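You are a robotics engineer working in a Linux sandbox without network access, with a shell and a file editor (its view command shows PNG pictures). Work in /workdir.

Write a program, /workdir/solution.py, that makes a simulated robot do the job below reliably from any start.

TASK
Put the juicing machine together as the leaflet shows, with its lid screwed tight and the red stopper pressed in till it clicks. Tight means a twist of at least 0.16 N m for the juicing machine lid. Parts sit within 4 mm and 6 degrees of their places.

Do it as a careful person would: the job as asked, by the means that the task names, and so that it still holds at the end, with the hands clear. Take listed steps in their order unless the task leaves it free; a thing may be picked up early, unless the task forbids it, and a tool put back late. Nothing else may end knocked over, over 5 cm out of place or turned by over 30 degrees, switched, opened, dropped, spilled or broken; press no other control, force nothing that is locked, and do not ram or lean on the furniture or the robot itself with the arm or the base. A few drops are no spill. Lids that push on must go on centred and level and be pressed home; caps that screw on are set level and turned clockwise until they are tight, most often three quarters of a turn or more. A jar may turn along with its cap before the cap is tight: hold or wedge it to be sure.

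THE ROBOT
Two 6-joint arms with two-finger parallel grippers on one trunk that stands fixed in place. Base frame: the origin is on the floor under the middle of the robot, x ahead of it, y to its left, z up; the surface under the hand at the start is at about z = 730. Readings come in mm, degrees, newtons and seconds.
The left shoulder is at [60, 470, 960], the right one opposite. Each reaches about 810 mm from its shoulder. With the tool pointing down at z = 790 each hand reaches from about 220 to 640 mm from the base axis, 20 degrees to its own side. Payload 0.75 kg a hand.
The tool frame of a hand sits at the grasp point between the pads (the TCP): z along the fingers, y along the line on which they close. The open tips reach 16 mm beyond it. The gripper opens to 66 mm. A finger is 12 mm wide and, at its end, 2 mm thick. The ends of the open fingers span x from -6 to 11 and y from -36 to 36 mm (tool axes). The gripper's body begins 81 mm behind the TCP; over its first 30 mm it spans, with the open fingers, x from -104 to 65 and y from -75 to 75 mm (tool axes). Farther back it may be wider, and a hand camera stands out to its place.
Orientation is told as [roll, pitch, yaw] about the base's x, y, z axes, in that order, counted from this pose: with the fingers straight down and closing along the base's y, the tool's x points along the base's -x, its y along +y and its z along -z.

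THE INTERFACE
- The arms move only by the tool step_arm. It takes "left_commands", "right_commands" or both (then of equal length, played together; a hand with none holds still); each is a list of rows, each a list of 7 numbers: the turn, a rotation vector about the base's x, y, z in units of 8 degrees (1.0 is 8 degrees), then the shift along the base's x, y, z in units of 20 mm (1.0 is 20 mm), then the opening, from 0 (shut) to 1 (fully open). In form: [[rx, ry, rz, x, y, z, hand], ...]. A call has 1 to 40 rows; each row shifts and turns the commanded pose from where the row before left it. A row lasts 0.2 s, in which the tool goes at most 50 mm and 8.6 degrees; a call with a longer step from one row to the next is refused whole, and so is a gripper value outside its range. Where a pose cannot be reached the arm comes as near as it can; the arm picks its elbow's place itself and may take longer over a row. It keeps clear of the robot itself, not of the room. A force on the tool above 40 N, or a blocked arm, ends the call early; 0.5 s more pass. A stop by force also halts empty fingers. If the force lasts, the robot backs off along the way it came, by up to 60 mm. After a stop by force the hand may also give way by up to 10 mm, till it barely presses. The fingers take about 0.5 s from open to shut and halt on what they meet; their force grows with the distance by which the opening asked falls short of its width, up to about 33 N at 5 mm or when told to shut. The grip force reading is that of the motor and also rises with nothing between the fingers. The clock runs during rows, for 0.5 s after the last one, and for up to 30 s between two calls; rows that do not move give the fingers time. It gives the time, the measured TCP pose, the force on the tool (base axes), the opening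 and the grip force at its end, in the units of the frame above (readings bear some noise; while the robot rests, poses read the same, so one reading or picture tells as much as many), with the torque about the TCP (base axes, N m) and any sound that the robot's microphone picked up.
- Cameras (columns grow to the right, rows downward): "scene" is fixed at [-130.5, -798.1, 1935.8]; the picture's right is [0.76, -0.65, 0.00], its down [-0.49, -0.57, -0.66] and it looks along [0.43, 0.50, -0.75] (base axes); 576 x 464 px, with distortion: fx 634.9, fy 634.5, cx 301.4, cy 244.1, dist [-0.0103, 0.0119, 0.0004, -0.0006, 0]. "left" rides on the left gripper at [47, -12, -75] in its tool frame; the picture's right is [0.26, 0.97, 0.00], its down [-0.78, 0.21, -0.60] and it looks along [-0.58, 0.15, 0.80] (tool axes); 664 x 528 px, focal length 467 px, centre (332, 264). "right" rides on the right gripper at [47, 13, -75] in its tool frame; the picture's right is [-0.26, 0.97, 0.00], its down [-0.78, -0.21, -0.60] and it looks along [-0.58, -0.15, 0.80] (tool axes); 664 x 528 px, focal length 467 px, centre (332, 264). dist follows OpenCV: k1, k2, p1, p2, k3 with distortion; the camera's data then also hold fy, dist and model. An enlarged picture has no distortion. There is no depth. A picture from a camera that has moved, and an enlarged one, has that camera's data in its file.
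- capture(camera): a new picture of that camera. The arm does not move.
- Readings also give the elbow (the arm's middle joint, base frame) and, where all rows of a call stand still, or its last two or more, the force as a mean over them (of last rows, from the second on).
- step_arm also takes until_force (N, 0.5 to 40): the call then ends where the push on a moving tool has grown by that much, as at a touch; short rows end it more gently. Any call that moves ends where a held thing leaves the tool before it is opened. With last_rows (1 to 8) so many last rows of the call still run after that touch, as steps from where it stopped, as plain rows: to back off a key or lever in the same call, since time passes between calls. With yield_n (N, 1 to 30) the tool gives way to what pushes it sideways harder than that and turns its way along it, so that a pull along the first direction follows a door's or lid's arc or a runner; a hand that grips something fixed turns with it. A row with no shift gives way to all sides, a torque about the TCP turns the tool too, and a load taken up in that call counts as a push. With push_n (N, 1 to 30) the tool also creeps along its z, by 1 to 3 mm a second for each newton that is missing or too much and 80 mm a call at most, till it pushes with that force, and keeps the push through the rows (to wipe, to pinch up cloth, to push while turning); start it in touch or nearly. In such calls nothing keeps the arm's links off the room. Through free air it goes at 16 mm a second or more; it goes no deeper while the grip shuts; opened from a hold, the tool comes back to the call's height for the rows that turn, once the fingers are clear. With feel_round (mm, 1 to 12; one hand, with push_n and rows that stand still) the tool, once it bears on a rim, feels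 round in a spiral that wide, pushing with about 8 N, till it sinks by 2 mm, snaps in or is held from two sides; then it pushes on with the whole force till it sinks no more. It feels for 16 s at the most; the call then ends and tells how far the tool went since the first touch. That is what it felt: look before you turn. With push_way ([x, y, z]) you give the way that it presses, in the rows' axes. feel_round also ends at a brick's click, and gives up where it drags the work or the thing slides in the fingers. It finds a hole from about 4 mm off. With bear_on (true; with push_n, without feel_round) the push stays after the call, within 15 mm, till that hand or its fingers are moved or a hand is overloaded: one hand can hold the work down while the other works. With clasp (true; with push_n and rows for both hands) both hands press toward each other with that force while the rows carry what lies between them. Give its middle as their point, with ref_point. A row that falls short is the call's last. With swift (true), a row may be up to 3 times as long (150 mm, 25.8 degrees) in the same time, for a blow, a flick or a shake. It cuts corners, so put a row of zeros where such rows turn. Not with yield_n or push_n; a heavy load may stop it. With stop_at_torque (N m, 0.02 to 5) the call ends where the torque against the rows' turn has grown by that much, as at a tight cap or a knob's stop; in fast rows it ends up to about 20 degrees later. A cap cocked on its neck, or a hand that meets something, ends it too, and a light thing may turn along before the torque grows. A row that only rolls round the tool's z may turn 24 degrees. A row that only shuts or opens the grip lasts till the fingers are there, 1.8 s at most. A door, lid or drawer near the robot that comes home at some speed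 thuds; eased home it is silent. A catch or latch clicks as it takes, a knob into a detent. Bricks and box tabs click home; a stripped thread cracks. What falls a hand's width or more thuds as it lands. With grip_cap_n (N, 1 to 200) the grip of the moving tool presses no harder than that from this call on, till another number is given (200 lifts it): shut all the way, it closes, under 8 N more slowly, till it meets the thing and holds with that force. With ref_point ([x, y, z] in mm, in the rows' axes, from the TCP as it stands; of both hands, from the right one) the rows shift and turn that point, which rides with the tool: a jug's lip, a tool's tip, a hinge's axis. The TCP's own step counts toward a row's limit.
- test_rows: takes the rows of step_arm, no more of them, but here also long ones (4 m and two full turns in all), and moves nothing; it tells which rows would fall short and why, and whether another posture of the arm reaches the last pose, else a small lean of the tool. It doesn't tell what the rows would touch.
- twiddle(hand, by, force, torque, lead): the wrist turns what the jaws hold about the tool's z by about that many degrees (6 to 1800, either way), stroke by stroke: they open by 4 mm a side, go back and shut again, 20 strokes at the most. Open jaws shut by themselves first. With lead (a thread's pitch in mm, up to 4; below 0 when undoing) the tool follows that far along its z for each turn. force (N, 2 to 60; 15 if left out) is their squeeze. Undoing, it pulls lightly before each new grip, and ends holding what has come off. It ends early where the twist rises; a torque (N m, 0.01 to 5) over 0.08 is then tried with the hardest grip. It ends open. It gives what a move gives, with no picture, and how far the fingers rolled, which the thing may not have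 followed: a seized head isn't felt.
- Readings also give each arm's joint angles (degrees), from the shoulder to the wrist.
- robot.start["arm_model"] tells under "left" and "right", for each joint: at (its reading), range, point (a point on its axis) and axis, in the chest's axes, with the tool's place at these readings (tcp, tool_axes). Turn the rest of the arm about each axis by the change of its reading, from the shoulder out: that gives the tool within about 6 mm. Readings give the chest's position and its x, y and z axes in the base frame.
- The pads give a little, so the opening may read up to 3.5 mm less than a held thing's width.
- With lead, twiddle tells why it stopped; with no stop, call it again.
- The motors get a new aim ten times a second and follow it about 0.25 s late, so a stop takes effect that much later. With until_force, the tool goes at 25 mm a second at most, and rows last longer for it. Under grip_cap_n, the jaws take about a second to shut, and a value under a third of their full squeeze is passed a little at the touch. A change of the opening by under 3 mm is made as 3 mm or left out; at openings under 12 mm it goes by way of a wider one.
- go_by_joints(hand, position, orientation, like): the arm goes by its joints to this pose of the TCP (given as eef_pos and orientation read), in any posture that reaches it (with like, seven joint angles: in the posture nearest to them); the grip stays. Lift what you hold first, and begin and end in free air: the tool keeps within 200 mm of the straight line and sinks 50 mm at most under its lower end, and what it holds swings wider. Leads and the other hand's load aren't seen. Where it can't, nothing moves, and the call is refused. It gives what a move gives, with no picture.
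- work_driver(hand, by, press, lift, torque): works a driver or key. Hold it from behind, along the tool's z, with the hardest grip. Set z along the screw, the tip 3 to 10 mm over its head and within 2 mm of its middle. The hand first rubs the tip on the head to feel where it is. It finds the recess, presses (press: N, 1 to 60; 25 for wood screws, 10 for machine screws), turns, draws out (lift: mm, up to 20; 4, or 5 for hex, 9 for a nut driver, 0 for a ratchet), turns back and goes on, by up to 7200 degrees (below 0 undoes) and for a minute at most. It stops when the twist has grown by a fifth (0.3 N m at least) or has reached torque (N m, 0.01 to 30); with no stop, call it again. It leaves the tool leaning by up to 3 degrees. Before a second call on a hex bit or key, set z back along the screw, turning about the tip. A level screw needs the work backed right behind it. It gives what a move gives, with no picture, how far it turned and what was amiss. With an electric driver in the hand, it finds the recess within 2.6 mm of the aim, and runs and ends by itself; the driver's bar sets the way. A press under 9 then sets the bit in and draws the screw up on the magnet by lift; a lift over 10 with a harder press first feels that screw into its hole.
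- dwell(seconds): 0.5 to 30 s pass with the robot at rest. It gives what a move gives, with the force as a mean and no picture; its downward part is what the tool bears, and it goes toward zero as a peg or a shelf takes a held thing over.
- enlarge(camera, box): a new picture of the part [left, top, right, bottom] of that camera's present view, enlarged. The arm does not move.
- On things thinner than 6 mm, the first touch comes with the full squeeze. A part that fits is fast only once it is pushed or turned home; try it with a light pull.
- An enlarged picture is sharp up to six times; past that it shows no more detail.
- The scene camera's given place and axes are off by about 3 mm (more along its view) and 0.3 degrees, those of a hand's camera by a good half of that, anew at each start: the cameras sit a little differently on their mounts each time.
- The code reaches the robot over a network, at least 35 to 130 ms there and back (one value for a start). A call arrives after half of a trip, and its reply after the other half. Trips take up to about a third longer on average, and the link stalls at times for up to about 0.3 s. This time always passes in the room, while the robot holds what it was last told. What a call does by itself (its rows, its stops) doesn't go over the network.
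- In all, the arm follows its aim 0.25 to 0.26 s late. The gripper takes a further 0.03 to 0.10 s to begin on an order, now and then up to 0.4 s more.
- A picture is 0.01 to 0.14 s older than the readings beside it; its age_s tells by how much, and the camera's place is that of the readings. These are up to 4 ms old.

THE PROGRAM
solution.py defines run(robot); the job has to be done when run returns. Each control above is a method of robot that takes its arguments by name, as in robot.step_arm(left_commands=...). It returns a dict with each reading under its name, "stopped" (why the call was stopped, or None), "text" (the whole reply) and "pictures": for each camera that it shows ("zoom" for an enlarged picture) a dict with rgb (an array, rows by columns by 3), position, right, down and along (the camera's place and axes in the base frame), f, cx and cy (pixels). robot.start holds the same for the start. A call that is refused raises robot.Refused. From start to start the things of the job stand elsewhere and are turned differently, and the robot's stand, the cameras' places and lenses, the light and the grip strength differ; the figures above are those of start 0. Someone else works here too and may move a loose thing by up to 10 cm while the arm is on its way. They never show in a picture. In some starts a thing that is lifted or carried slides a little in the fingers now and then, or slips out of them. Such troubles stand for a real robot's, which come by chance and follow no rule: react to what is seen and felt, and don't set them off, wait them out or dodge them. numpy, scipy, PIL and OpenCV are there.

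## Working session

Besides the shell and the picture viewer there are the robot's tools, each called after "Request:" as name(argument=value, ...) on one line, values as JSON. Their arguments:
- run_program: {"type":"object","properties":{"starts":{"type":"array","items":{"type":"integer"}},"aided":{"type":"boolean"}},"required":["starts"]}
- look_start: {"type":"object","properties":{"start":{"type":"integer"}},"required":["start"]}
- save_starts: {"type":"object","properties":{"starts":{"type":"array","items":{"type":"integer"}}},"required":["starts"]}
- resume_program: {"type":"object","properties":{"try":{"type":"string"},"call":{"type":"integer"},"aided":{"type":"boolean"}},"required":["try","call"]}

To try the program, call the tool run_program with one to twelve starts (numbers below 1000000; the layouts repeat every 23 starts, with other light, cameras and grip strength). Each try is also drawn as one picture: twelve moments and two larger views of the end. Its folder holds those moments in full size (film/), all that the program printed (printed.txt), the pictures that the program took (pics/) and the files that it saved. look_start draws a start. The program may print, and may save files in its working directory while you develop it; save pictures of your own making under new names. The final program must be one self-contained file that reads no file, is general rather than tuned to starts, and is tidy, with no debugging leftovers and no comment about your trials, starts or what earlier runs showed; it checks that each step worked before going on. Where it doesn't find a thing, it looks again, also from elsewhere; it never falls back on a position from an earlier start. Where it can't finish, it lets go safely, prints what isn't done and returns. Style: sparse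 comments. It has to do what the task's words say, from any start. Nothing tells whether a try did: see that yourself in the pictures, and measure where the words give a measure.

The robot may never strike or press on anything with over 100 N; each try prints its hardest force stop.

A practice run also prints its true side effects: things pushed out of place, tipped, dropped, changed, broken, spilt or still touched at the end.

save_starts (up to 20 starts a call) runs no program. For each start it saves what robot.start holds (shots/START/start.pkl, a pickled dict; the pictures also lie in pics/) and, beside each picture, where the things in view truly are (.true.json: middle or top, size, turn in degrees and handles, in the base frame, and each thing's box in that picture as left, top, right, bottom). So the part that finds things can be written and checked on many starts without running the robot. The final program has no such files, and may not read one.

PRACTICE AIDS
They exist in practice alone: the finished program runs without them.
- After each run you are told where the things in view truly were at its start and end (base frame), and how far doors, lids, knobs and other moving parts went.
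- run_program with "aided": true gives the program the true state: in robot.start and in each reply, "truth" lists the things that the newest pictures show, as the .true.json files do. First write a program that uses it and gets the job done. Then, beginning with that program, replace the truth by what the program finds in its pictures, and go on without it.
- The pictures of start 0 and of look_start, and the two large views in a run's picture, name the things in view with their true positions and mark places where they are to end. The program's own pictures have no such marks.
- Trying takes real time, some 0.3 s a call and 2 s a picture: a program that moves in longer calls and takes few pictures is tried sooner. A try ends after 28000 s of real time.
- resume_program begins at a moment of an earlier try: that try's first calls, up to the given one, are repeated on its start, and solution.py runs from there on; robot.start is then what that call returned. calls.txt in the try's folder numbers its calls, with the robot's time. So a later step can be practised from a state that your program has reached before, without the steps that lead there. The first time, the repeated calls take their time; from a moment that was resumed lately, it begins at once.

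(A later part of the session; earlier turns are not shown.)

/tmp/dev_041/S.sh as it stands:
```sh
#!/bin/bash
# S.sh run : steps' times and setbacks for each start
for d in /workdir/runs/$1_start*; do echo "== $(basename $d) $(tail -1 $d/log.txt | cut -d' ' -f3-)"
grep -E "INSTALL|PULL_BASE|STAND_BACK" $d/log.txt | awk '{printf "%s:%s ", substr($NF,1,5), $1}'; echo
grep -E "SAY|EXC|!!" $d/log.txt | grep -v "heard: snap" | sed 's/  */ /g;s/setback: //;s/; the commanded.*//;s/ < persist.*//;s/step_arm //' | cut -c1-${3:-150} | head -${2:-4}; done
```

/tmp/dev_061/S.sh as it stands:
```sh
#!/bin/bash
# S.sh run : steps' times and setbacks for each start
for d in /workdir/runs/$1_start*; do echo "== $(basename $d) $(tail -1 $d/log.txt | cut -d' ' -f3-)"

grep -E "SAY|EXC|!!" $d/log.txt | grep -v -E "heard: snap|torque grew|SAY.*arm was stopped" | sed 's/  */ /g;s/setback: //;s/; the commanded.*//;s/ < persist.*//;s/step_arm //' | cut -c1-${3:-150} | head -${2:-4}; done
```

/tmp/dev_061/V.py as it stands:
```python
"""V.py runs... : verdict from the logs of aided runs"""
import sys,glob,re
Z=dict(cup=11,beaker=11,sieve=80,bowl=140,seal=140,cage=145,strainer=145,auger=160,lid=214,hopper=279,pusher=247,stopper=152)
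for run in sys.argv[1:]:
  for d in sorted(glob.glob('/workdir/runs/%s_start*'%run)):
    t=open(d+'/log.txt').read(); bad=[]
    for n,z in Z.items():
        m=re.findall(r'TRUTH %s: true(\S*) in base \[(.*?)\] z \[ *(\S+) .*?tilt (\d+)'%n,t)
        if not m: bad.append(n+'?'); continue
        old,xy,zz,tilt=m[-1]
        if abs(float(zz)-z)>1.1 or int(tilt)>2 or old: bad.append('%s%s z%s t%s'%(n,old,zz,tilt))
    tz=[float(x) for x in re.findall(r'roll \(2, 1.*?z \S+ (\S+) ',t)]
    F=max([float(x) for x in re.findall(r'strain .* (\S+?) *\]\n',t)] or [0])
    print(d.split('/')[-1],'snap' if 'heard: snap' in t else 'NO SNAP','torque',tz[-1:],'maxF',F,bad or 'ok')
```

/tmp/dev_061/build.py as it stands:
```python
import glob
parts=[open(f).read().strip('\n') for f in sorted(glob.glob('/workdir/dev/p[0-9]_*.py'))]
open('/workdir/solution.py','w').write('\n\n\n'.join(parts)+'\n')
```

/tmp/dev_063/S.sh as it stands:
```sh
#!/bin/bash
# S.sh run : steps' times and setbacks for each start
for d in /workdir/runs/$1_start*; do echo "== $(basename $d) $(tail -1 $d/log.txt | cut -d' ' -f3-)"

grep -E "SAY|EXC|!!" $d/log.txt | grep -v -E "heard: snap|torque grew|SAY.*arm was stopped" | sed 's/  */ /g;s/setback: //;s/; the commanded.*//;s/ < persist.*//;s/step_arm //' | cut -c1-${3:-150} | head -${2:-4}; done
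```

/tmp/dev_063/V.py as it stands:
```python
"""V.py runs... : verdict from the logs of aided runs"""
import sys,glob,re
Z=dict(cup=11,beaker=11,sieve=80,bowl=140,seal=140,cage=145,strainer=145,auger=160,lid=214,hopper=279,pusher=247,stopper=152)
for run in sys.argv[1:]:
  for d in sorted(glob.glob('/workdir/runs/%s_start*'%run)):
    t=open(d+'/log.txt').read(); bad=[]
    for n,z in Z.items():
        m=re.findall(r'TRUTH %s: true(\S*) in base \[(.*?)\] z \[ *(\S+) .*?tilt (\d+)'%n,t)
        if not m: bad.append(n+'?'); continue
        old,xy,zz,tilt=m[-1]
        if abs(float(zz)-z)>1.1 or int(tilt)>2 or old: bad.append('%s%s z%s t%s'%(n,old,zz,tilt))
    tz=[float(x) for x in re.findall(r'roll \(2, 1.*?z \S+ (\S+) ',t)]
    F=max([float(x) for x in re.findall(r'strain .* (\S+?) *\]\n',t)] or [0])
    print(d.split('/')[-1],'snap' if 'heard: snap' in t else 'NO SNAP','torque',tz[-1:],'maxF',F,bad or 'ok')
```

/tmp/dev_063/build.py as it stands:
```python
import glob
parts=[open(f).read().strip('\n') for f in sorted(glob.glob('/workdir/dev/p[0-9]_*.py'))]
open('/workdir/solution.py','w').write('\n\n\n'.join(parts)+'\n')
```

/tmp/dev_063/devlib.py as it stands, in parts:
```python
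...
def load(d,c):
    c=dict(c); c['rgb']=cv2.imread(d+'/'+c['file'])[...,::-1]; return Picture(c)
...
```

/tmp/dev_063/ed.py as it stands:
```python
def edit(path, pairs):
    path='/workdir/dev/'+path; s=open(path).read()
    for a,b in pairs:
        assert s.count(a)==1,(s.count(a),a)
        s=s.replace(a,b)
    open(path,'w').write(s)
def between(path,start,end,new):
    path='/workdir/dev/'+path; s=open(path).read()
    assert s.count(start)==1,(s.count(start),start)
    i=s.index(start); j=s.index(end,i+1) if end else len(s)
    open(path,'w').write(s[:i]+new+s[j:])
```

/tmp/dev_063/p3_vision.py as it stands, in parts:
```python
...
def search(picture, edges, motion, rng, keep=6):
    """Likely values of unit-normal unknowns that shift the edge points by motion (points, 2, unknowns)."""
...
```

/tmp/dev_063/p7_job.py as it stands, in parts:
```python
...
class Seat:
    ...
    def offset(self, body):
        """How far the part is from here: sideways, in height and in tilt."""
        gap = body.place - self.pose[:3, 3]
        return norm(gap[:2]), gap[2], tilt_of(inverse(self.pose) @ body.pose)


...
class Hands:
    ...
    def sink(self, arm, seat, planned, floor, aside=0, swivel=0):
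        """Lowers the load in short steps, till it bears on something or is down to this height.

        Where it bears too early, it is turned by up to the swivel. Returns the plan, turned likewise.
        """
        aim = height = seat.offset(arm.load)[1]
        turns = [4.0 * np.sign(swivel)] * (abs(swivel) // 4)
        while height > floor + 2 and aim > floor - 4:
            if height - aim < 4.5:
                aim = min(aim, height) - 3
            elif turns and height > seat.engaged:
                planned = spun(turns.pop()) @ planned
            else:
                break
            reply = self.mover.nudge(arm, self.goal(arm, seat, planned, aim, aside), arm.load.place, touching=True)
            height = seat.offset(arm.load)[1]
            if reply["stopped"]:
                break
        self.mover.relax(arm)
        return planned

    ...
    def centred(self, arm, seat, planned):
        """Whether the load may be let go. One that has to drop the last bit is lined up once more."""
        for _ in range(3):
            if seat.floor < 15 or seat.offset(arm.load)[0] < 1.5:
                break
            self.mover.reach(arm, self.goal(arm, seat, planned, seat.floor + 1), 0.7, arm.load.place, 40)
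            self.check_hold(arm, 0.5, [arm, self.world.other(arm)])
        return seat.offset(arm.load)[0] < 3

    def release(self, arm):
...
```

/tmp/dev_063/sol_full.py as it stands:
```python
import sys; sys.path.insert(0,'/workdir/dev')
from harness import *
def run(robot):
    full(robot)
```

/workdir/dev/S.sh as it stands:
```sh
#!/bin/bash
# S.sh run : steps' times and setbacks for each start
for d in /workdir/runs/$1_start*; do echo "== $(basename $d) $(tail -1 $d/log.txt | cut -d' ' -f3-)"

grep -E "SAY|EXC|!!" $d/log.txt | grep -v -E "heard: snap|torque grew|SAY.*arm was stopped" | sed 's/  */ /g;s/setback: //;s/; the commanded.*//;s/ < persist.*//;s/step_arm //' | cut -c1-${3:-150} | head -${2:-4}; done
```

```bash
cd /workdir; awk '/PULL_BASE/{f=1} /SAY/{f=0} f' runs/063_start154/log.txt | head -60 | awk '/look/{printf "%s %s %s | ", $2,$4,$NF; for(i=5;i<NF;i++) if($i ~ /^base/) printf "(%s) ",$i; next} / pull /{sub(/\[array.*/,""); gsub(/  +/," "); print; next}' | cut -c1-190 | head -24; sed -n '/    def fit(/,/    def clicked/p' dev/p4_world.py | head -80
```

```text
 29 #19 pull [-163. -26. 0.] 5.8 base [532.4 93.8 729.5] -3.6 true [535. 93.] -4.0 
#21 right auger:59 | (base:47) #23 left base:43 | #24 scene stopp:54 | (base:39) #28 left left:61 | (base:47) #29 scene cup?0 | (base:39)  59 #34 pull [-163. -26. 0.] 5.8 base [532.3 93.5 72
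#36 scene base:38 | #37 right right:51 | (base:32)  61 #37 pull [-153. -24. 0.] 5.7 base [519.5 91.8 729. ] -3.4 true [517. 89.] -3.0 
#39 scene base:36 | #40 right right:55 | (base:42)  64 #40 pull [-125. -7. 0.] 8.1 base [494.4 82.3 729.1] -2.5 true [495. 81.] -3.0 
#42 scene base:37 | #43 right right:56 | (base:34)  66 #43 pull [-105. 0. 0.] 9.5 base [473.6 77.9 728.9] -2.9 true [470. 75.] -3.0 
#45 scene seal:57 | (base:36) #46 right right:56 | (base:47)  69 #46 pull [-80. 0. 0.] 26.3 base [448.8 69.9 729. ] -3.4 true [449. 69.] -4.0 
#48 scene base:37 | #49 right right:56 | (base:32)  72 #49 pull [-60. 6. 0.] 24.8 base [428. 65.9 728.9] -3.5 true [424. 64.] -3.0 
#51 scene base:39 | #52 right right:55 | (base:45)  74 #52 pull [-30. 0. 0.] 5.9 base [401.6 59.3 729. ] -4.2 true [402. 59.] -4.0 
#54 scene cup?0 | (base:39) #55 right right:58 | (base:29)  77 #55 pull [-9. -4. 0.] 1.5 base [380.7 56. 729. ] -4.1 true [376. 54.] -4.0 
#57 scene cup?0 | (base:40) #58 right right:62 | (base:33)  79 #58 pull [17. 11. 0.] 2.6 base [351.1 42.1 729. ] -2.0 true [347. 40.] -2.0 
#60 scene cup:46 | (base?23) #61 right base?0 |  82 #61 pull [11. 22. 0.] 18.0 base [349.2 33. 729.1] 0.4 true [353. 39.] -4.0 
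#63 scene base?20 | #64 right base?0 |  85 #64 pull [-2. 4. 0.] 41.8 base [369.4 35.2 729. ] 2.5 true [370. 46.] -4.0 
#68 right base?0 | #69 scene base?0 | 
    def fit(self, picture, bodies):
        """Updates the filter from the edges of these bodies. Returns the share found for each that should show."""
        edges, motion = self.edges(picture, bodies)
        missed = {body: 0.0 for i, body in enumerate(bodies) if (edges.owner == i).sum() >= 12}
        if not missed:
            return {}
        scale = np.sqrt(np.abs(np.diag(self.covariance))) + 1e-5
        sizes, ways = np.linalg.eigh(self.covariance / np.outer(scale, scale))
        root = scale[:, None] * ways * np.sqrt(np.maximum(sizes, 0))
        flat = motion.reshape(-1, self.UNKNOWNS) @ root
        sizes, ways = np.linalg.eigh(flat.T @ flat)
        root = root @ ways[:, sizes > min(0.01, sizes.max() / 2)]
        motion, zero = motion @ root, np.zeros(root.shape[1])
        fits = sorted((settle(picture, edges, motion, start, zero)
                       for start in search(picture, edges, motion, self.rng)), key=lambda fit: -fit[3])
        values, information, support, merit = fits[0]
        rate = np.einsum("ni,nik->nk", edges.normals, motion) / np.maximum(3, 1.2 * edges.scale)[:, None]
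        rival = max([fit[3] for fit in fits if np.mean((rate @ (fit[0] - values)) ** 2) > 1], default=-9)
        contrast = np.array([body.shape.contrast for body in bodies])
        if (support / contrast[edges.owner]).mean() < 0.2 or merit < 3 or merit - rival < 0.1 * merit + 1:
            return missed
        self.absorb(root @ values)
        for _ in range(4):
            if np.abs(motion @ values).max() < 12:
                break
            edges, motion = self.edges(picture, bodies)
            if len(motion) < 12:
                return missed
            motion, zero = motion @ root, zero - values
            values, information, support, merit = settle(picture, edges, motion, 0 * zero, zero, (3, 2, 1.4, 1, 0.8), 8)
            self.absorb(root @ values)
        self.covariance -= root @ (np.eye(len(values)) - np.linalg.inv(information)) @ root.T
        return {body: support[edges.owner == i].mean() / contrast[i]
                for i, body in enumerate(bodies) if (edges.owner == i).sum() >= 12}

    def look(self, name, point=None, width=None):
        """Takes a picture and fits it: first all well-known things together, then the vague ones singly."""
        self.picture = self.shoot(name, point, width)
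        for body in self.known():
            self.loosen(body, spread(0.04, (0.02, 0.02, 0)))
        vague = sorted((body for body in self.known() if body.vague), key=lambda body: -body.shape.size)
        found = self.fit(self.picture, [body for body in self.known() if not body.vague])
        for body in vague:
            found.update(self.fit(self.picture, [body]))
            body.vague = found.get(body, 0) < SEEN
        self.seen.update(body for body in found if found[body] >= SEEN)
        return found
```

```bash
cd /workdir; python3 - <<'EOF'
import pickle,numpy as np,cv2
c=pickle.load(open('runs/063_start159/calls.pkl','rb'))
for i in (522,523):
    k,a,r=c[i]
    if k=='step_arm':
        rows=np.array(a['left_commands']); print(i+1,r['left_eef_pos'],r['left_orientation'],len(rows))
        print((np.cumsum(rows[:,3:6],0)*20).round()[::2].tolist()); print((np.cumsum(rows[:,:3],0)*8).round()[::2].tolist())
import glob
fs=[f for f in sorted(glob.glob('runs/063_start159/o05*.jpg')) if 520<=int(f[-8:-4])<=526]; print([f[-8:-4] for f in fs])
ims=[cv2.resize(cv2.imread(f),(500,400)) for f in fs[-4:]]
cv2.imwrite('/tmp/m.png',np.vstack([np.hstack(ims[:2]),np.hstack(ims[2:4])]))
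EOF
```

```text
523 [322.1, 13.6, 962.0] [-0.1, 1.6, -133.4] 3
[[-0.0, 0.0, -0.0], [-1.0, 1.0, -1.0]]
[[0.0, 0.0, -0.0], [0.0, 0.0, -0.0]]
524 [515.5, 113.6, 825.0] [-1.0, 0.6, -141.1] 20
[[-1.0, 1.0, 7.0], [-2.0, 5.0, 42.0], [31.0, 30.0, 64.0], [71.0, 62.0, 63.0], [108.0, 97.0, 61.0], [137.0, 120.0, 33.0], [150.0, 105.0, -12.0], [163.0, 95.0, -61.0], [175.0, 85.0, -110.0], [179.0, 82.0, -134.0]]
[[0.0, 0.0, -0.0], [1.0, 0.0, -1.0], [-1.0, -0.0, -3.0], [-1.0, -0.0, -6.0], [-1.0, -0.0, -8.0], [-0.0, 1.0, -10.0], [-1.0, 1.0, -10.0], [-1.0, 1.0, -9.0], [-0.0, 1.0, -9.0], [-0.0, 1.0, -9.0]]
['0520', '0521', '0522', '0525', '0526']
```

View /tmp/m.png

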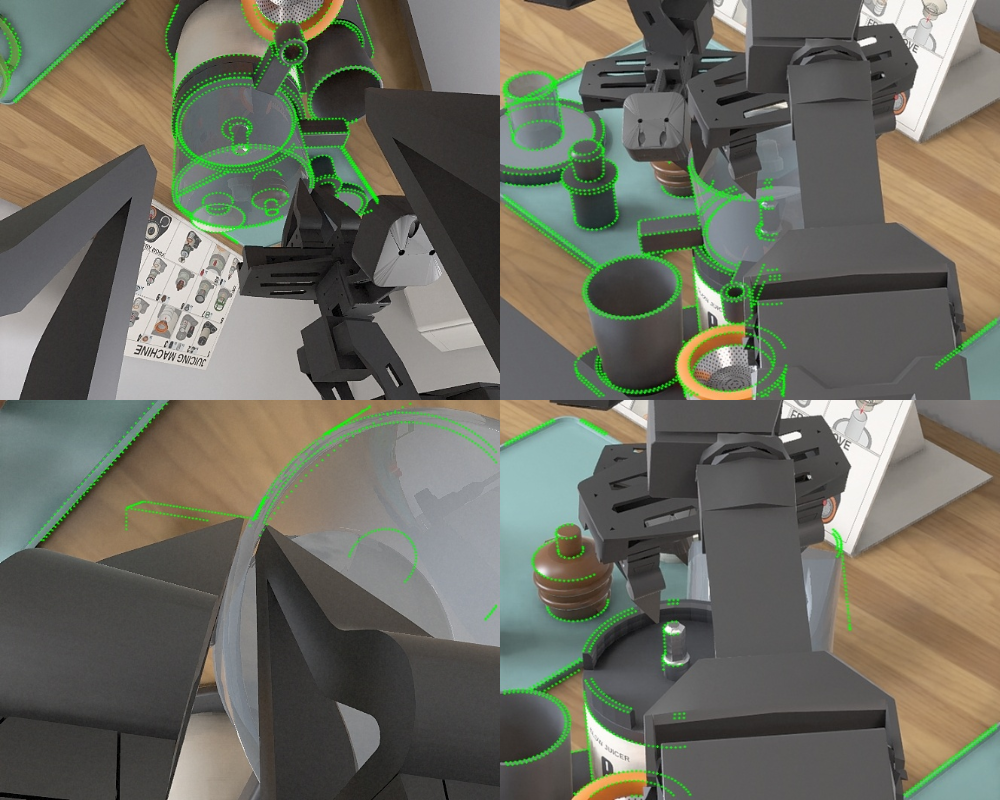

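```bash
cd /workdir; cat > /tmp/st.py <<'EOF'
import re,glob,sys,collections,numpy as np
ENG=dict(cup=6,beaker=6,sieve=6,bowl=11,seal=18,cage=36,strainer=34,auger=19,lid=3,hopper=8,pusher=25,stopper=9)
rows=collections.defaultdict(list); passes=collections.defaultdict(list)
for run in sys.argv[1:]:
  for d in sorted(glob.glob('runs/%s_start*'%run)):
    L=[l for l in open(d+'/log.txt') if ' look ' not in l]; seq=[]; cnt=collections.Counter()
    for l in L:
        m=re.search(r'nudge \w+ z (\S+) \[(.*?)\] \[(.*?)\] \[(.*?)\]',l)
        if m: seq.append((float(m[1]),np.array(m[2].split(),float),np.array(m[4].split(),float))); continue
        m=re.search(r'held (\w+) .* off (\S+) z (\S+) tilt (\S+)',l)
        if m and seq:
            n=m[1]; cnt[n]+=1
            rows[n].append((d[-8:],float(m[2]),float(m[3]),float(m[4]),seq[-1][1][2],seq[-1][2][2],seq[-1][2][2]-seq[0][2][2],np.hypot(*seq[-1][2][:2])))
        if 'held' in l or 'RELEASE' in l: seq=[]
    for n,c in cnt.items(): passes[n].append(c)
for n,r in rows.items():
    st=[x for x in r if x[4]<-3.9]
    early=[x for x in st if x[2]>ENG[n] and n!='seal']; home=[x for x in st if x[2]<2.5]
    print(n,'passes',''.join('%x'%min(c,15) for c in passes[n]),'| home Fz',np.percentile([x[5] for x in home],[10,50,90]).round() if home else '', 'h',np.percentile([x[2] for x in r if x[2]<=ENG[n]],[10,50,90,100]).round(1))
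    if early: print('    early (off,h,Fz):',' '.join('(%.1f,%.0f,%.0f)'%(x[1],x[2],x[5]) for x in early[:22]))
EOF
python3 /tmp/st.py 062 063
```

```text
cup passes 1152111523113211 | home Fz [ 4.  9. 13.] h [0.2 1.3 3.9 5.4]
    early (off,h,Fz): (3.1,7,-1) (4.5,8,-1) (6.2,17,-1) (4.1,18,-1)
beaker passes 1111111111211111 | home Fz [ 7. 12. 14.] h [0.5 0.9 2.1 2.9]
sieve passes 1111111121111111 | home Fz [ 6. 11. 18.] h [0.2 0.5 0.8 1.1]
    early (off,h,Fz): (1.1,8,0)
bowl passes 111111511211111f | home Fz [ 6. 10. 12.] h [ 0.8  1.6  7.4 10.4]
    early (off,h,Fz): (2.8,19,-1) (7.0,18,-1) (2.4,11,10) (0.9,11,1) (0.2,12,-0) (2.9,14,0) (1.4,11,3) (0.6,17,-1) (4.1,16,7) (6.6,13,21) (1.1,13,-1) (5.5,17,2) (1.2,11,9) (3.8,15,-1) (6.7,16,7) (4.7,17,9) (3.0,13,7)
seal passes 1122112212211212 | home Fz  h [ 7.6 11.4 12.6 12.7]
cage passes 2221111111141143 | home Fz  h [27.2 28.5 29.6 33. ]
    early (off,h,Fz): (0.1,65,1) (1.5,45,0) (1.8,50,0) (0.6,54,0) (0.8,38,0) (1.7,72,2) (0.7,77,2) (2.4,44,2) (0.9,41,1) (3.5,52,1) (4.5,86,2)
strainer passes 1111111111111111 | home Fz  h [22.2 25.5 27.4 27.9]
auger passes 1111111111121112 | home Fz [ 3.  7. 10.] h [-0.2  0.6 13.9 19. ]
    early (off,h,Fz): (0.3,21,4)
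lid passes 1211111111121111 | home Fz [0. 4. 7.] h [-0.2  0.2  1.2  1.9]
    early (off,h,Fz): (2.8,5,12) (0.9,7,-1)
hopper passes 1121111211111114 | home Fz [3. 6. 8.] h [-0.4 -0.1  0.4  0.6]
    early (off,h,Fz): (2.5,15,9) (2.2,14,5) (1.7,15,3) (1.8,15,6) (3.2,16,1)
pusher passes 1111111221113132 | home Fz [2. 6. 6.] h [ 0.   0.6 15.  24. ]
    early (off,h,Fz): (0.5,45,1) (0.6,34,1) (0.3,38,1) (1.5,49,1) (1.2,27,2) (0.5,40,1) (1.0,39,2)
stopper passes 1112132111111131 | home Fz [ 5.  8. 12.] h [0.4 1.2 1.8 2. ]
    early (off,h,Fz): (1.6,12,4) (1.7,12,6) (1.3,12,10) (1.0,11,11) (2.2,13,10) (2.6,13,10)
```

```bash
cd /workdir; cat > /tmp/e2.py <<'EOF'
import sys; sys.path.insert(0,'/workdir/dev')
from ed import *
edit('p7_job.py',[("""            if height - aim < 4.5:
""","""            # The joints stick, so without a push from below it takes a longer lag to tell a touch.
            if height - aim < (4.5 if arm.force[2] > 2.5 else 9):
""")])
EOF
python3 /tmp/e2.py; python3 dev/build.py; cp solution.py /tmp/solution_064.py; cp dev/sol_full.py solution.py; ls -d runs/062_start* runs/063_start* | sed 's/runs.//' | tr '\n' ' '
```

```text
062_start1 062_start133 062_start14 062_start2 062_start4 062_start5 063_start138 063_start141 063_start145 063_start146 063_start149 063_start150 063_start154 063_start156 063_start157 063_start159 
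```

Request:
run_program(starts=[159,138,150,146,158,160], aided=true)

```text
start 159: the program ran to its end; ended at 943 s after 829 calls; force stops 0; side effects: none; picture: runs/064_start159/film.png
truly, at the start (base frame, mm): juicing machine base middle [493.0, 0.0, 823.0], turned -93.0 degrees; pulp cup middle [490.0, -418.0, 782.0], turned -89.0 degrees; juice beaker middle [486.0, -218.0, 782.0], turned -89.0 degrees; froth sieve middle [262.0, -196.0, 745.0], turned -132.0 degrees; juicing bowl middle [569.0, 380.0, 777.0], turned -90.0 degrees; shaft seal middle [484.0, -305.0, 744.0], turned 76.0 degrees; wiper cage middle [612.0, -241.0, 766.0], turned -89.0 degrees; strainer basket middle [640.0, -410.0, 772.0], turned -164.0 degrees; juicing auger middle [473.0, 225.0, 775.0], turned -90.0 degrees; feed hopper middle [598.0, 225.0, 757.0], turned -90.0 degrees; food pusher middle [370.0, 245.0, 780.0], turned -90.0 degrees; juicing machine lid middle [403.0, 388.0, 775.0], turned -90.0 degrees; spout stopper middle [415.0, -441.0, 746.0], turned -31.0 degrees; juicing machine fittings tray middle [513.0, -318.0, 734.0], turned -89.0 degrees; juicing machine parts tray middle [495.0, 315.0, 734.0], turned -90.0 degrees
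truly, at the end (base frame, mm): juicing machine base middle [326.0, -36.0, 823.0], turned -91.0 degrees; pulp cup middle [263.0, 38.0, 789.0], turned 33.0 degrees; juice beaker middle [259.0, -105.0, 788.0], turned 76.0 degrees; froth sieve middle [259.0, -104.0, 825.0], turned -124.0 degrees; juicing bowl middle [347.0, -35.0, 912.0], turned -93.0 degrees; feed hopper middle [366.0, -37.0, 1031.0], turned -138.0 degrees; food pusher middle [366.0, -37.0, 1022.0], turned -16.0 degrees; juicing machine lid middle [366.0, -37.0, 985.0], turned 29.0 degrees; spout stopper middle [273.0, -95.0, 898.0], turned 147.0 degrees; juicing machine parts tray middle [495.0, 315.0, 734.0], turned -90.0 degrees

start 138: the program ran to its end; ended at 948 s after 853 calls; force stops 0; side effects: none; picture: runs/064_start138/film.png
truly, at the start (base frame, mm): juicing machine base middle [484.0, -5.0, 823.0], turned -84.0 degrees; pulp cup middle [399.0, -449.0, 782.0], turned 63.0 degrees; juice beaker middle [476.0, -228.0, 782.0], turned -90.0 degrees; froth sieve middle [392.0, -329.0, 750.0], turned -90.0 degrees; juicing bowl middle [564.0, 390.0, 777.0], turned -87.0 degrees; shaft seal middle [484.0, -332.0, 744.0], turned -49.0 degrees; wiper cage middle [601.0, -253.0, 766.0], turned -90.0 degrees; strainer basket middle [602.0, -403.0, 772.0], turned -90.0 degrees; juicing auger middle [477.0, 229.0, 775.0], turned -87.0 degrees; feed hopper middle [602.0, 236.0, 757.0], turned -87.0 degrees; food pusher middle [359.0, 240.0, 780.0], turned 98.0 degrees; juicing machine lid middle [398.0, 388.0, 775.0], turned -87.0 degrees; spout stopper middle [255.0, -331.0, 741.0], turned -58.0 degrees; juicing machine fittings tray middle [502.0, -328.0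, 734.0], turned -90.0 degrees
truly, at the end (base frame, mm): juicing machine base middle [325.0, -42.0, 823.0], turned -92.0 degrees; pulp cup middle [263.0, 33.0, 789.0], turned -159.0 degrees; juice beaker middle [258.0, -111.0, 788.0], turned -84.0 degrees; froth sieve middle [259.0, -110.0, 825.0], turned -73.0 degrees; juicing bowl middle [346.0, -41.0, 912.0], turned -94.0 degrees; feed hopper middle [365.0, -43.0, 1031.0], turned 150.0 degrees; food pusher middle [365.0, -43.0, 1022.0], turned -69.0 degrees; juicing machine lid middle [364.0, -43.0, 985.0], turned 179.0 degrees; spout stopper middle [269.0, -98.0, 898.0], turned -93.0 degrees; juicing machine parts tray middle [494.0, 320.0, 734.0], turned -87.0 degrees; juicing machine fittings tray middle [502.0, -328.0, 734.0], turned -90.0 degrees

start 150: the program ran to its end; ended at 1004 s after 873 calls; force stops 0; side effects: none; picture: runs/064_start150/film.png
truly, at the start (base frame, mm): juicing machine base middle [523.0, 51.0, 823.0], turned -88.0 degrees; pulp cup middle [543.0, -376.0, 782.0], turned -87.0 degrees; juice beaker middle [531.0, -176.0, 782.0], turned -87.0 degrees; froth sieve middle [452.0, -281.0, 750.0], turned -87.0 degrees; juicing bowl middle [614.0, 450.0, 777.0], turned -93.0 degrees; shaft seal middle [271.0, -120.0, 740.0], turned -14.0 degrees; wiper cage middle [657.0, -194.0, 766.0], turned -87.0 degrees; strainer basket middle [666.0, -344.0, 772.0], turned -87.0 degrees; juicing auger middle [510.0, 299.0, 775.0], turned -93.0 degrees; feed hopper middle [635.0, 293.0, 757.0], turned -93.0 degrees; food pusher middle [408.0, 324.0, 780.0], turned -93.0 degrees; juicing machine lid middle [448.0, 465.0, 775.0], turned -93.0 degrees;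 spout stopper middle [413.0, -193.0, 746.0], turned 136.0 degrees; juicing machine parts tray middle [537.0, 388.0, 734.0], turned -93.0 degrees
truly, at the end (base frame, mm): juicing machine base middle [333.0, 41.0, 823.0], turned -94.0 degrees; pulp cup middle [273.0, 118.0, 789.0], turned -38.0 degrees; juice beaker middle [264.0, -26.0, 788.0], turned -86.0 degrees; froth sieve middle [265.0, -25.0, 825.0], turned 99.0 degrees; juicing bowl middle [354.0, 40.0, 912.0], turned -96.0 degrees; feed hopper middle [372.0, 37.0, 1031.0], turned 160.0 degrees; food pusher middle [372.0, 38.0, 1022.0], turned 116.0 degrees; juicing machine lid middle [372.0, 38.0, 985.0], turned -55.0 degrees; spout stopper middle [275.0, -14.0, 898.0], turned 179.0 degrees

start 146: the program ran to its end; ended at 1055 s after 957 calls; force stops 0; side effects: none; picture: runs/064_start146/film.png
truly, at the start (base frame, mm): juicing machine base middle [486.0, -56.0, 823.0], turned -87.0 degrees; pulp cup middle [491.0, -472.0, 782.0], turned -87.0 degrees; juice beaker middle [480.0, -272.0, 782.0], turned -87.0 degrees; froth sieve middle [401.0, -377.0, 750.0], turned -87.0 degrees; juicing bowl middle [569.0, 330.0, 777.0], turned -90.0 degrees; shaft seal middle [379.0, -268.0, 744.0], turned -87.0 degrees; wiper cage middle [606.0, -290.0, 766.0], turned -87.0 degrees; strainer basket middle [615.0, -440.0, 772.0], turned -87.0 degrees; juicing auger middle [473.0, 175.0, 775.0], turned -90.0 degrees; feed hopper middle [598.0, 175.0, 757.0], turned -90.0 degrees; food pusher middle [349.0, 202.0, 780.0], turned -119.0 degrees; juicing machine lid middle [403.0, 338.0, 775.0], turned -90.0 degrees; spout stopper middle [267.0, -266.0, 741.0], turned 88.0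 degrees; juicing machine fittings tray middle [511.0, -371.0, 734.0], turned -87.0 degrees
truly, at the end (base frame, mm): juicing machine base middle [314.0, -36.0, 823.0], turned -98.0 degrees; pulp cup middle [259.0, 44.0, 789.0], turned -147.0 degrees; juice beaker middle [240.0, -97.0, 788.0], turned 123.0 degrees; froth sieve middle [241.0, -97.0, 825.0], turned 20.0 degrees; juicing bowl middle [335.0, -38.0, 912.0], turned -101.0 degrees; feed hopper middle [353.0, -42.0, 1031.0], turned -131.0 degrees; food pusher middle [353.0, -42.0, 1022.0], turned 125.0 degrees; juicing machine lid middle [353.0, -42.0, 985.0], turned -160.0 degrees; spout stopper middle [253.0, -87.0, 898.0], turned -84.0 degrees

start 158: the program ran to its end; ended at 906 s after 839 calls; force stops 0; side effects: none; picture: runs/064_start158/film.png
truly, at the start (base frame, mm): juicing machine base middle [450.0, -9.0, 823.0], turned -89.0 degrees; pulp cup middle [477.0, -439.0, 782.0], turned -88.0 degrees; juice beaker middle [470.0, -239.0, 782.0], turned -88.0 degrees; froth sieve middle [389.0, -342.0, 750.0], turned -88.0 degrees; juicing bowl middle [564.0, 376.0, 777.0], turned -88.0 degrees; shaft seal middle [264.0, -459.0, 740.0], turned 168.0 degrees; wiper cage middle [596.0, -260.0, 766.0], turned -88.0 degrees; strainer basket middle [601.0, -410.0, 772.0], turned -88.0 degrees; juicing auger middle [473.0, 218.0, 775.0], turned -88.0 degrees; feed hopper middle [598.0, 222.0, 757.0], turned -88.0 degrees; food pusher middle [389.0, 216.0, 780.0], turned 0.0 degrees; juicing machine lid middle [398.0, 379.0, 775.0], turned -88.0 degrees; spout stopper middle [360.0, -481.0, 746.0], turned -96.0 degrees; juicing machine fittings tray middle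 [499.0, -338.0, 734.0], turned -88.0 degrees; juicing machine parts tray middle [492.0, 309.0, 734.0], turned -88.0 degrees
truly, at the end (base frame, mm): juicing machine base middle [328.0, -47.0, 823.0], turned -94.0 degrees; pulp cup middle [270.0, 30.0, 789.0], turned -46.0 degrees; juice beaker middle [259.0, -112.0, 788.0], turned -5.0 degrees; froth sieve middle [259.0, -112.0, 825.0], turned -144.0 degrees; juicing bowl middle [350.0, -47.0, 912.0], turned -96.0 degrees; feed hopper middle [369.0, -50.0, 1031.0], turned 150.0 degrees; food pusher middle [369.0, -49.0, 1022.0], turned 43.0 degrees; juicing machine lid middle [368.0, -50.0, 985.0], turned 70.0 degrees; spout stopper middle [272.0, -102.0, 898.0], turned -172.0 degrees; juicing machine parts tray middle [492.0, 309.0, 734.0], turned -88.0 degrees

start 160: the program ran to its end; ended at 1057 s after 897 calls; force stops 0; side effects: none; picture: runs/064_start160/film.png
truly, at the start (base frame, mm): juicing machine base middle [557.0, -46.0, 823.0], turned -87.0 degrees; pulp cup middle [509.0, -425.0, 782.0], turned -141.0 degrees; juice beaker middle [520.0, -265.0, 782.0], turned -90.0 degrees; froth sieve middle [253.0, -323.0, 745.0], turned 101.0 degrees; juicing bowl middle [619.0, 331.0, 777.0], turned -90.0 degrees; shaft seal middle [426.0, -293.0, 744.0], turned -39.0 degrees; wiper cage middle [645.0, -290.0, 766.0], turned -90.0 degrees; strainer basket middle [645.0, -440.0, 772.0], turned -90.0 degrees; juicing auger middle [523.0, 175.0, 775.0], turned -90.0 degrees; feed hopper middle [648.0, 175.0, 757.0], turned -90.0 degrees; food pusher middle [431.0, 195.0, 780.0], turned 89.0 degrees; juicing machine lid middle [453.0, 338.0, 775.0], turned -90.0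 degrees; spout stopper middle [286.0, -441.0, 741.0], turned -172.0 degrees; juicing machine parts tray middle [545.0, 265.0, 734.0], turned -90.0 degrees
truly, at the end (base frame, mm): juicing machine base middle [332.0, -54.0, 823.0], turned -92.0 degrees; pulp cup middle [270.0, 20.0, 789.0], turned 145.0 degrees; juice beaker middle [265.0, -123.0, 788.0], turned -56.0 degrees; froth sieve middle [266.0, -123.0, 825.0], turned 2.0 degrees; juicing bowl middle [353.0, -54.0, 912.0], turned -93.0 degrees; feed hopper middle [372.0, -56.0, 1031.0], turned -48.0 degrees; food pusher middle [372.0, -56.0, 1022.0], turned 85.0 degrees; juicing machine lid middle [372.0, -56.0, 985.0], turned 148.0 degrees; spout stopper middle [278.0, -113.0, 898.0], turned 176.0 degrees; juicing machine parts tray middle [545.0, 265.0, 734.0], turned -90.0 degrees
```

```bash
cd /workdir; cp /tmp/solution_064.py solution.py; rm -rf /tmp/dev_064; cp -r dev /tmp/dev_064; python3 dev/V.py 064; bash dev/S.sh 064 6 150; python3 /tmp/st.py 064; grep -n "The joints stick" solution.py
```

```text
064_start138 snap torque [0.48] maxF 22.6 ok
064_start146 snap torque [0.38] maxF 26.1 ok
064_start150 snap torque [0.38] maxF 28.5 ok
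064_start158 snap torque [0.45] maxF 24.3 ok
064_start159 snap torque [0.42] maxF 25.3 ok
064_start160 snap torque [0.42] maxF 23.7 ok
== 064_start138 #853 cpu 111 mem 344
 44 #24 SAY the base is not where it was approach:282 < take_collar:609 < pull_base:616 < place_base:563 < install:733 < next_part:798 < attempt:787
== 064_start146 cpu 116 mem 340
 93 #68 SAY the cup is not where it was approach:282 < pick:293 < bring:672 < install:736 < next_part:798 < attempt:787
== 064_start150 cpu 109 mem 331
== 064_start158 #839 cpu 105 mem 341
== 064_start159 #829 cpu 109 mem 326
 630 #562 SAY the lid is not where it was approach:286 < pick:293 < bring:672 < install:736 < next_part:798 < attempt:787
 653 #578 !! stopped in row 5 (left hand): the held thing left the tool
== 064_start160 cpu 119 mem 337
 94 #72 SAY the base is not where it was confirm:130 < bring:671 < install:736 < next_part:798 < attempt:787
 521 #446 !! stopped in row 7 (right hand): the held thing left the tool
cup passes 1a1111 | home Fz [ 6.  8. 13.] h [0.2 1.8 4.6 5. ]
    early (off,h,Fz): (3.8,9,0)
beaker passes 111111 | home Fz [10. 13. 14.] h [-0.2  0.6  1.5  1.5]
sieve passes 111112 | home Fz [ 6. 13. 19.] h [0.3 0.7 1.  1.2]
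bowl passes 211111 | home Fz [ 8.  8. 10.] h [0.6 2.  6.7 9.8]
    early (off,h,Fz): (0.6,12,3)
seal passes 211222 | home Fz  h [11.5 13.9 16.5 18. ]
cage passes 111111 | home Fz  h [25.8 29.  29.4 29.4]
strainer passes 111111 | home Fz  h [26.4 27.6 28.4 28.7]
auger passes 111111 | home Fz [ 7.  9. 11.] h [-0.4 -0.1  1.8  3.5]
lid passes 111211 | home Fz [4. 5. 5.] h [0.  0.2 0.6 0.9]
    early (off,h,Fz): (1.7,4,4)
hopper passes 211111 | home Fz [4. 6. 8.] h [-0.4  0.1  0.9  1.5]
    early (off,h,Fz): (2.9,15,9)
pusher passes 112111 | home Fz [4. 5. 7.] h [0.2 0.5 1.2 1.2]
    early (off,h,Fz): (2.0,56,2)
stopper passes 111111 | home Fz [ 8.  9. 10.] h [0.8 1.1 1.2 1.2]
1548:            # The joints stick, so without a push from below it takes a longer lag to tell a touch.
```

```bash
cd /workdir; awk '/LOWER/{f=1} /CHECKPOINT cup/{exit} f' runs/064_start146/log.txt | grep -v -E "look|jaws" | cut -c1-175 | sed 's/  */ /g;s/in base//g' > /tmp/b.txt; head -34 /tmp/b.txt; echo ...; awk '/nudge/{n=1} /held/&&n{print; n=0}' /tmp/b.txt | cut -d' ' -f3,4,6- | tail -8; grep "choose cup" runs/064_start146/log.txt | cut -c1-150; for s in 159 160; do grep -v look runs/064_start$s/log.txt | grep -B2 -A2 "left the tool" | cut -c1-165 | sed 's/  */ /g;s/in base//g'; done
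```

```text
 119 #86 LOWER right
 130 #90 held cup 0.55  [-109. 59.9] z 32.2 off 13.4 z 21.2 tilt 0.7 F [0.4 1.6 1.5] | true  [-107.4 58.8] z [ 31. 128.] tilt 1 yaw -48
 136 #94 reach right [0.4 0.8 0.4] [-0. -0. 0.1]
 136 #97 held cup 0.49  [-102.6 68.8] z 21.9 off 3.4 z 10.9 tilt 0.6 F [ 1.6 8.5 -0.6] | true  [-100.6 67.9] z [ 20. 118.] tilt 1 yaw -48
 141 #101 reach right [ 0.3 -0.5 -0.5] [-0. -0.3 0. ]
 142 #102 nudge right z 109.1 [-0.7 -0.7 -1. ] [-0.1 -0. 0.1] [0.2 0.8 0.4]
 143 #103 nudge right z 106.1 [-0.3 -1.2 -1. ] [-0.4 -0.1 0.1] [0.4 1.3 0.7]
 144 #104 nudge right z 104.7 [-0.5 -1.6 -2.6] [-0.5 0.3 -0.1] [-0.2 1.9 1.1]
 145 #105 nudge right z 103.5 [ 1.3 -1.9 -4.4] [-0.8 0.3 -0.3] [1.8 4.2 9.7]
 146 #106 nudge right z 103.6 [ 1.1 -1.9 -7.5] [-0.9 0.1 0. ] [-1.5 -5.1 7.1]
 147 #110 held cup 0.66  [-105.7 73.4] z 11.6 off 6.1 z 0.6 tilt 3.3 F [1.1 6.1 3.9] | true  [-101.3 72.8] z [ 11. 106.] tilt 0 yaw -48
 151 #112 reach right [ 0.4 -0.9 -1.5] [ 0.2 -0.2 0.2]
 151 #115 held cup 0.64  [-105.4 70.7] z 22.7 off 4.8 z 11.7 tilt 2.2 F [ 2.1 6.1 -1.5] | true  [-100. 71.] z [ 20. 120.] tilt 2 yaw -48
 158 #122 reach right [-1. -1.2 -0.9] [-0.2 0.5 -0. ]
 160 #123 nudge right z 106.2 [ 1.3 -1.6 1.2] [-0.6 -0.1 0. ] [ 1.6 7.9 -1.7]
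 161 #124 nudge right z 104.9 [ 1.2 -0. -2. ] [-0.2 0.3 -0.1] [ 2.1 8.7 -0.9]
 162 #125 nudge right z 104.5 [ 1.7 -0.1 -4.6] [-0.5 0.2 -0.3] [1.5 6.9 2. ]
 163 #126 nudge right z 104.5 [ 1.8 -1.8 -7.6] [-0.3 0. 0.1] [-3.3 -7.6 4.4]
 164 #130 held cup 0.58  [-101.3 71. ] z 16.0 off 5.5 z 5.0 tilt 4.9 F [ 0.8 1.1 -0.3] | true  [-98.9 70.1] z [ 11. 116.] tilt 5 yaw -48
 168 #132 reach right [-0.9 -0.9 -0.9] [ 0.2 -0.3 0.5]
 168 #135 held cup 0.53  [-101.6 70.6] z 22.2 off 1.7 z 11.2 tilt 0.4 F [-0.5 0.9 0.1] | true  [-99.7 69. ] z [ 21. 118.] tilt 1 yaw -49
 174 #140 reach right [0.2 0.6 1.3] [ 0.6 -0.2 0. ]
 175 #141 nudge right z 109.6 [-0.7 -1.6 -3.5] [ 0.1 0. -0.1] [-0.9 -4.6 0.9]
 176 #142 nudge right z 107.1 [-0.8 -3. -3.9] [-0.5 0.1 -0. ] [1.5 3.1 0.1]
 177 #143 nudge right z 103.5 [ 0.4 -3.3 -3.4] [-0.7 0.2 -0.1] [0.4 4.1 4.6]
 178 #144 nudge right z 103.4 [ 1.2 -3.7 -6.2] [-0.8 0.9 -0.3] [0.8 4.2 8.6]
 179 #148 held cup 0.48  [-104. 76.5] z 13.4 off 5.9 z 2.3 tilt 2.1 F [-1.8 -3.6 -2.3] | true  [-102.4 73.7] z [ 12. 108.] tilt 1 yaw -48
 182 #150 reach right [-0.3 -0.2 -1.4] [-0.2 0.3 0.1]
 182 #153 held cup 0.51  [-102.3 70.7] z 22.9 off 1.6 z 11.9 tilt 0.6 F [ 1.7 5.6 -0.9] | true  [-100.7 68.9] z [ 21. 119.] tilt 2 yaw -48
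 188 #159 reach right [ 0.9 -0.1 -0.8] [0. 0.2 0.3]
 190 #160 nudge right z 108.5 [ 0.6 -0.7 -0.3] [-0.4 0.3 -0.2] [ 1. 5. -0.4]
 190 #161 nudge right z 106.7 [ 2.2 -0.8 -1.6] [-0.5 -0.2 -0.3] [ 0.3 -0.6 -1.3]
 192 #162 nudge right z 103.6 [ 1.9 -0.7 -1.5] [-0.5 0.2 -0.4] [-0.1 6.5 3.4]
 193 #163 nudge right z 107.3 [ 1.4 -1.7 -8.2] [-0.6 0.2 -0.2] [-1.1 -6.6 -1. ]
...
#148 held 0.48  [-104. 76.5] z 13.4 off 5.9 z 2.3 tilt 2.1 F [-1.8 -3.6 -2.3] | true  [-102.4 73.7] z [ 12. 108.] tilt 1 yaw -48
#168 held 0.57  [-103.6 77.6] z 16.0 off 7.1 z 5.0 tilt 1.7 F [ 2. 7.8 -2.2] | true  [-101.7 75.8] z [ 15. 111.] tilt 1 yaw -48
#185 held 0.55  [-104.3 74.1] z 20.4 off 3.8 z 9.4 tilt 1.3 F [ 1.3 1.5 -3.3] | true  [-102.2 72.7] z [ 19. 116.] tilt 1 yaw -48
#204 held 0.69  [-104.3 72. ] z 12.3 off 3.4 z 1.3 tilt 2.2 F [1.4 6.8 3.7] | true  [-99.7 69. ] z [ 12. 112.] tilt 3 yaw -49
#223 held 0.49  [-103.9 74.5] z 12.6 off 3.2 z 1.6 tilt 0.5 F [-0.6 -0.5 -2.5] | true  [-102.2 72.7] z [ 11. 107.] tilt 1 yaw -48
#239 held 0.68  [-108.2 71.7] z 12.9 off 6.9 z 1.9 tilt 1.6 F [ 1.4 5.5 -0.7] | true  [-103. 70.6] z [ 10. 109.] tilt 2 yaw -48
#260 held 0.54  [-100.6 69.5] z 14.6 off 7.1 z 3.6 tilt 4.9 F [0.1 5.3 5.2] | true  [-98.7 69.2] z [ 9. 114.] tilt 6 yaw -49
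#277 held 0.48  [-104.1 73.3] z 13.4 off 2.1 z 2.4 tilt 1.1 F [ 0. -2.8 -1.3] | true  [-103. 70.6] z [ 12. 109.] tilt 1 yaw -48
  84 #63  choose cup cost 0.0 z at pick [ 0.05 -0.05 -1.  ] put [ 0.06  0.03 -1.  ] [226.  28. 834.]
 100 #70  choose cup cost 0.0 z at pick [ 0.06  0.03 -1.  ] put [ 0.06 -0.03 -1.  ] [227.  59. 834.]
 651 #577 held lid 0.65  [ 92.3 363.1] z 35.9 F [-0.4 0. -3.4] | true  [ 96.2 362.4] z [ 33. 115.] tilt 1 yaw 1
 651 #577 LOWER left
 653 #578 !! step_arm stopped in row 5 (left hand): the held thing left the tool; the commanded pose is now the measured one []
 653 #578 SAY setback: the left arm was stopped in row 5 (left hand): the held thing left the tool; the commanded pose is now the measured one check:237 < travel:232
 655 #579 DROPPED left
 655 #579 RELEASE left
 518 #445 held cage 0.65  [ 281.8 -227.8] z 32.7 F [ 0.5 -0.2 -3.1] | true  [ 284.6 -227.9] z [33. 96.] tilt 0 yaw -1
 518 #445 LOWER right
 521 #446 !! step_arm stopped in row 7 (right hand): the held thing left the tool; the commanded pose is now the measured one []
 521 #446 SAY setback: the right arm was stopped in row 7 (right hand): the held thing left the tool; the commanded pose is now the measured one check:237 < travel:2
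 522 #447 DROPPED right
 522 #447 RELEASE right
```

```bash
cd /workdir; cat > /tmp/e3.py <<'EOF'
import sys; sys.path.insert(0,'/workdir/dev')
from ed import *
edit('p7_job.py',[("""        return seat.offset(arm.load)[0] < 3
""","""        aside, height, _ = seat.offset(arm.load)
        return aside < (7 if height < 1.5 else 3)
""")])
EOF
python3 /tmp/e3.py; python3 dev/build.py; cp solution.py /tmp/solution_065.py; rm -rf /tmp/dev_065; cp -r dev /tmp/dev_065
wc -l solution.py; awk 'length>120' solution.py | wc -l; python3 -m pyflakes solution.py 2>&1 | head -5
grep -n -i -E "open\(|pickle|truth|\bstart [0-9]|trial run|debug|TODO|XXX|print\(" solution.py | cut -c1-140
python3 - <<'EOF'
import ast,re
s=open('/workdir/solution.py').read(); t=ast.parse(s)
names=set()
for n in ast.walk(t):
    if isinstance(n,(ast.FunctionDef,ast.ClassDef)): names.add(n.name)
for n in t.body:
    if isinstance(n,ast.Assign):
        for x in ast.walk(n.targets[0]):
            if isinstance(x,ast.Name): names.add(x.id)
    if isinstance(n,(ast.Import,ast.ImportFrom)): names|={a.asname or a.name for a in n.names}
print('unused:',[n for n in names if len(re.findall(r'\b%s\b'%n,s))<2])
EOF
head -22 solution.py; grep -n "^ *#" solution.py | grep -v -- "-----" | cut -c1-150; md5sum solution.py
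```

```text
2048 solution.py
0
python3.13: No module named pyflakes
1746:        self.todo = list(SEATS)
1783:        for body in (self.things[name] for name in self.todo):
1948:        if "bowl" in self.todo:
1966:            if name not in self.todo and body not in self.world.seen:
1970:                    self.todo.insert(0, name)
2006:            print(f"setback: {failure}")
2014:        self.install(self.things[self.todo[0]])
2015:        self.todo.pop(0)
2024:            while self.todo:
2028:            if not self.todo:
2046:        print(failure)
2048:    print("not done: " + ", ".join(job.todo) if job.todo else "the juicing machine is put together")
unused: ['run']
"""Assembles the juicing machine in the order of its leaflet.

Every part is a known shape whose edges are fitted to the pictures. One Kalman filter holds the
poses of all parts together with the errors of the two arms and of the cameras, so that each
picture, from whichever camera, tells where the hands and the parts really are.
Lengths are in mm; angles are in degrees, except in twists, which turn by radians.
"""
from itertools import product

import cv2
import numpy as np
from scipy.sparse.csgraph import dijkstra
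from scipy.spatial import ConvexHull, cKDTree
from scipy.spatial.transform import Rotation

TABLE, TRAY = 730.0, 735.0
UP = np.array([0.0, 0.0, 1.0])
DOWN_POSE = np.diag([-1.0, 1.0, -1.0])
DEG = np.pi / 180


# ---------------------------------------------------------------- geometry
515:    # The points of an edge share the model's error, so a whole edge counts as a few readings at most.
965:            # A joint that went one way all along lags by its whole friction band; the rest is sag.
1067:# Colours as log green, log red over green and log green over blue.
1074:# The tilts at which a part can rest, the usual one first.
1548:            # The joints stick, so without a push from below it takes a longer lag to tell a touch.
1816:        # Unless it is held on the side to which it goes, the base swings round.
1840:            # The waist is weak, so a base that sticks is rocked along the arm's own line.
ad3db63160c915dbaa10812be3d893cd  solution.py
```

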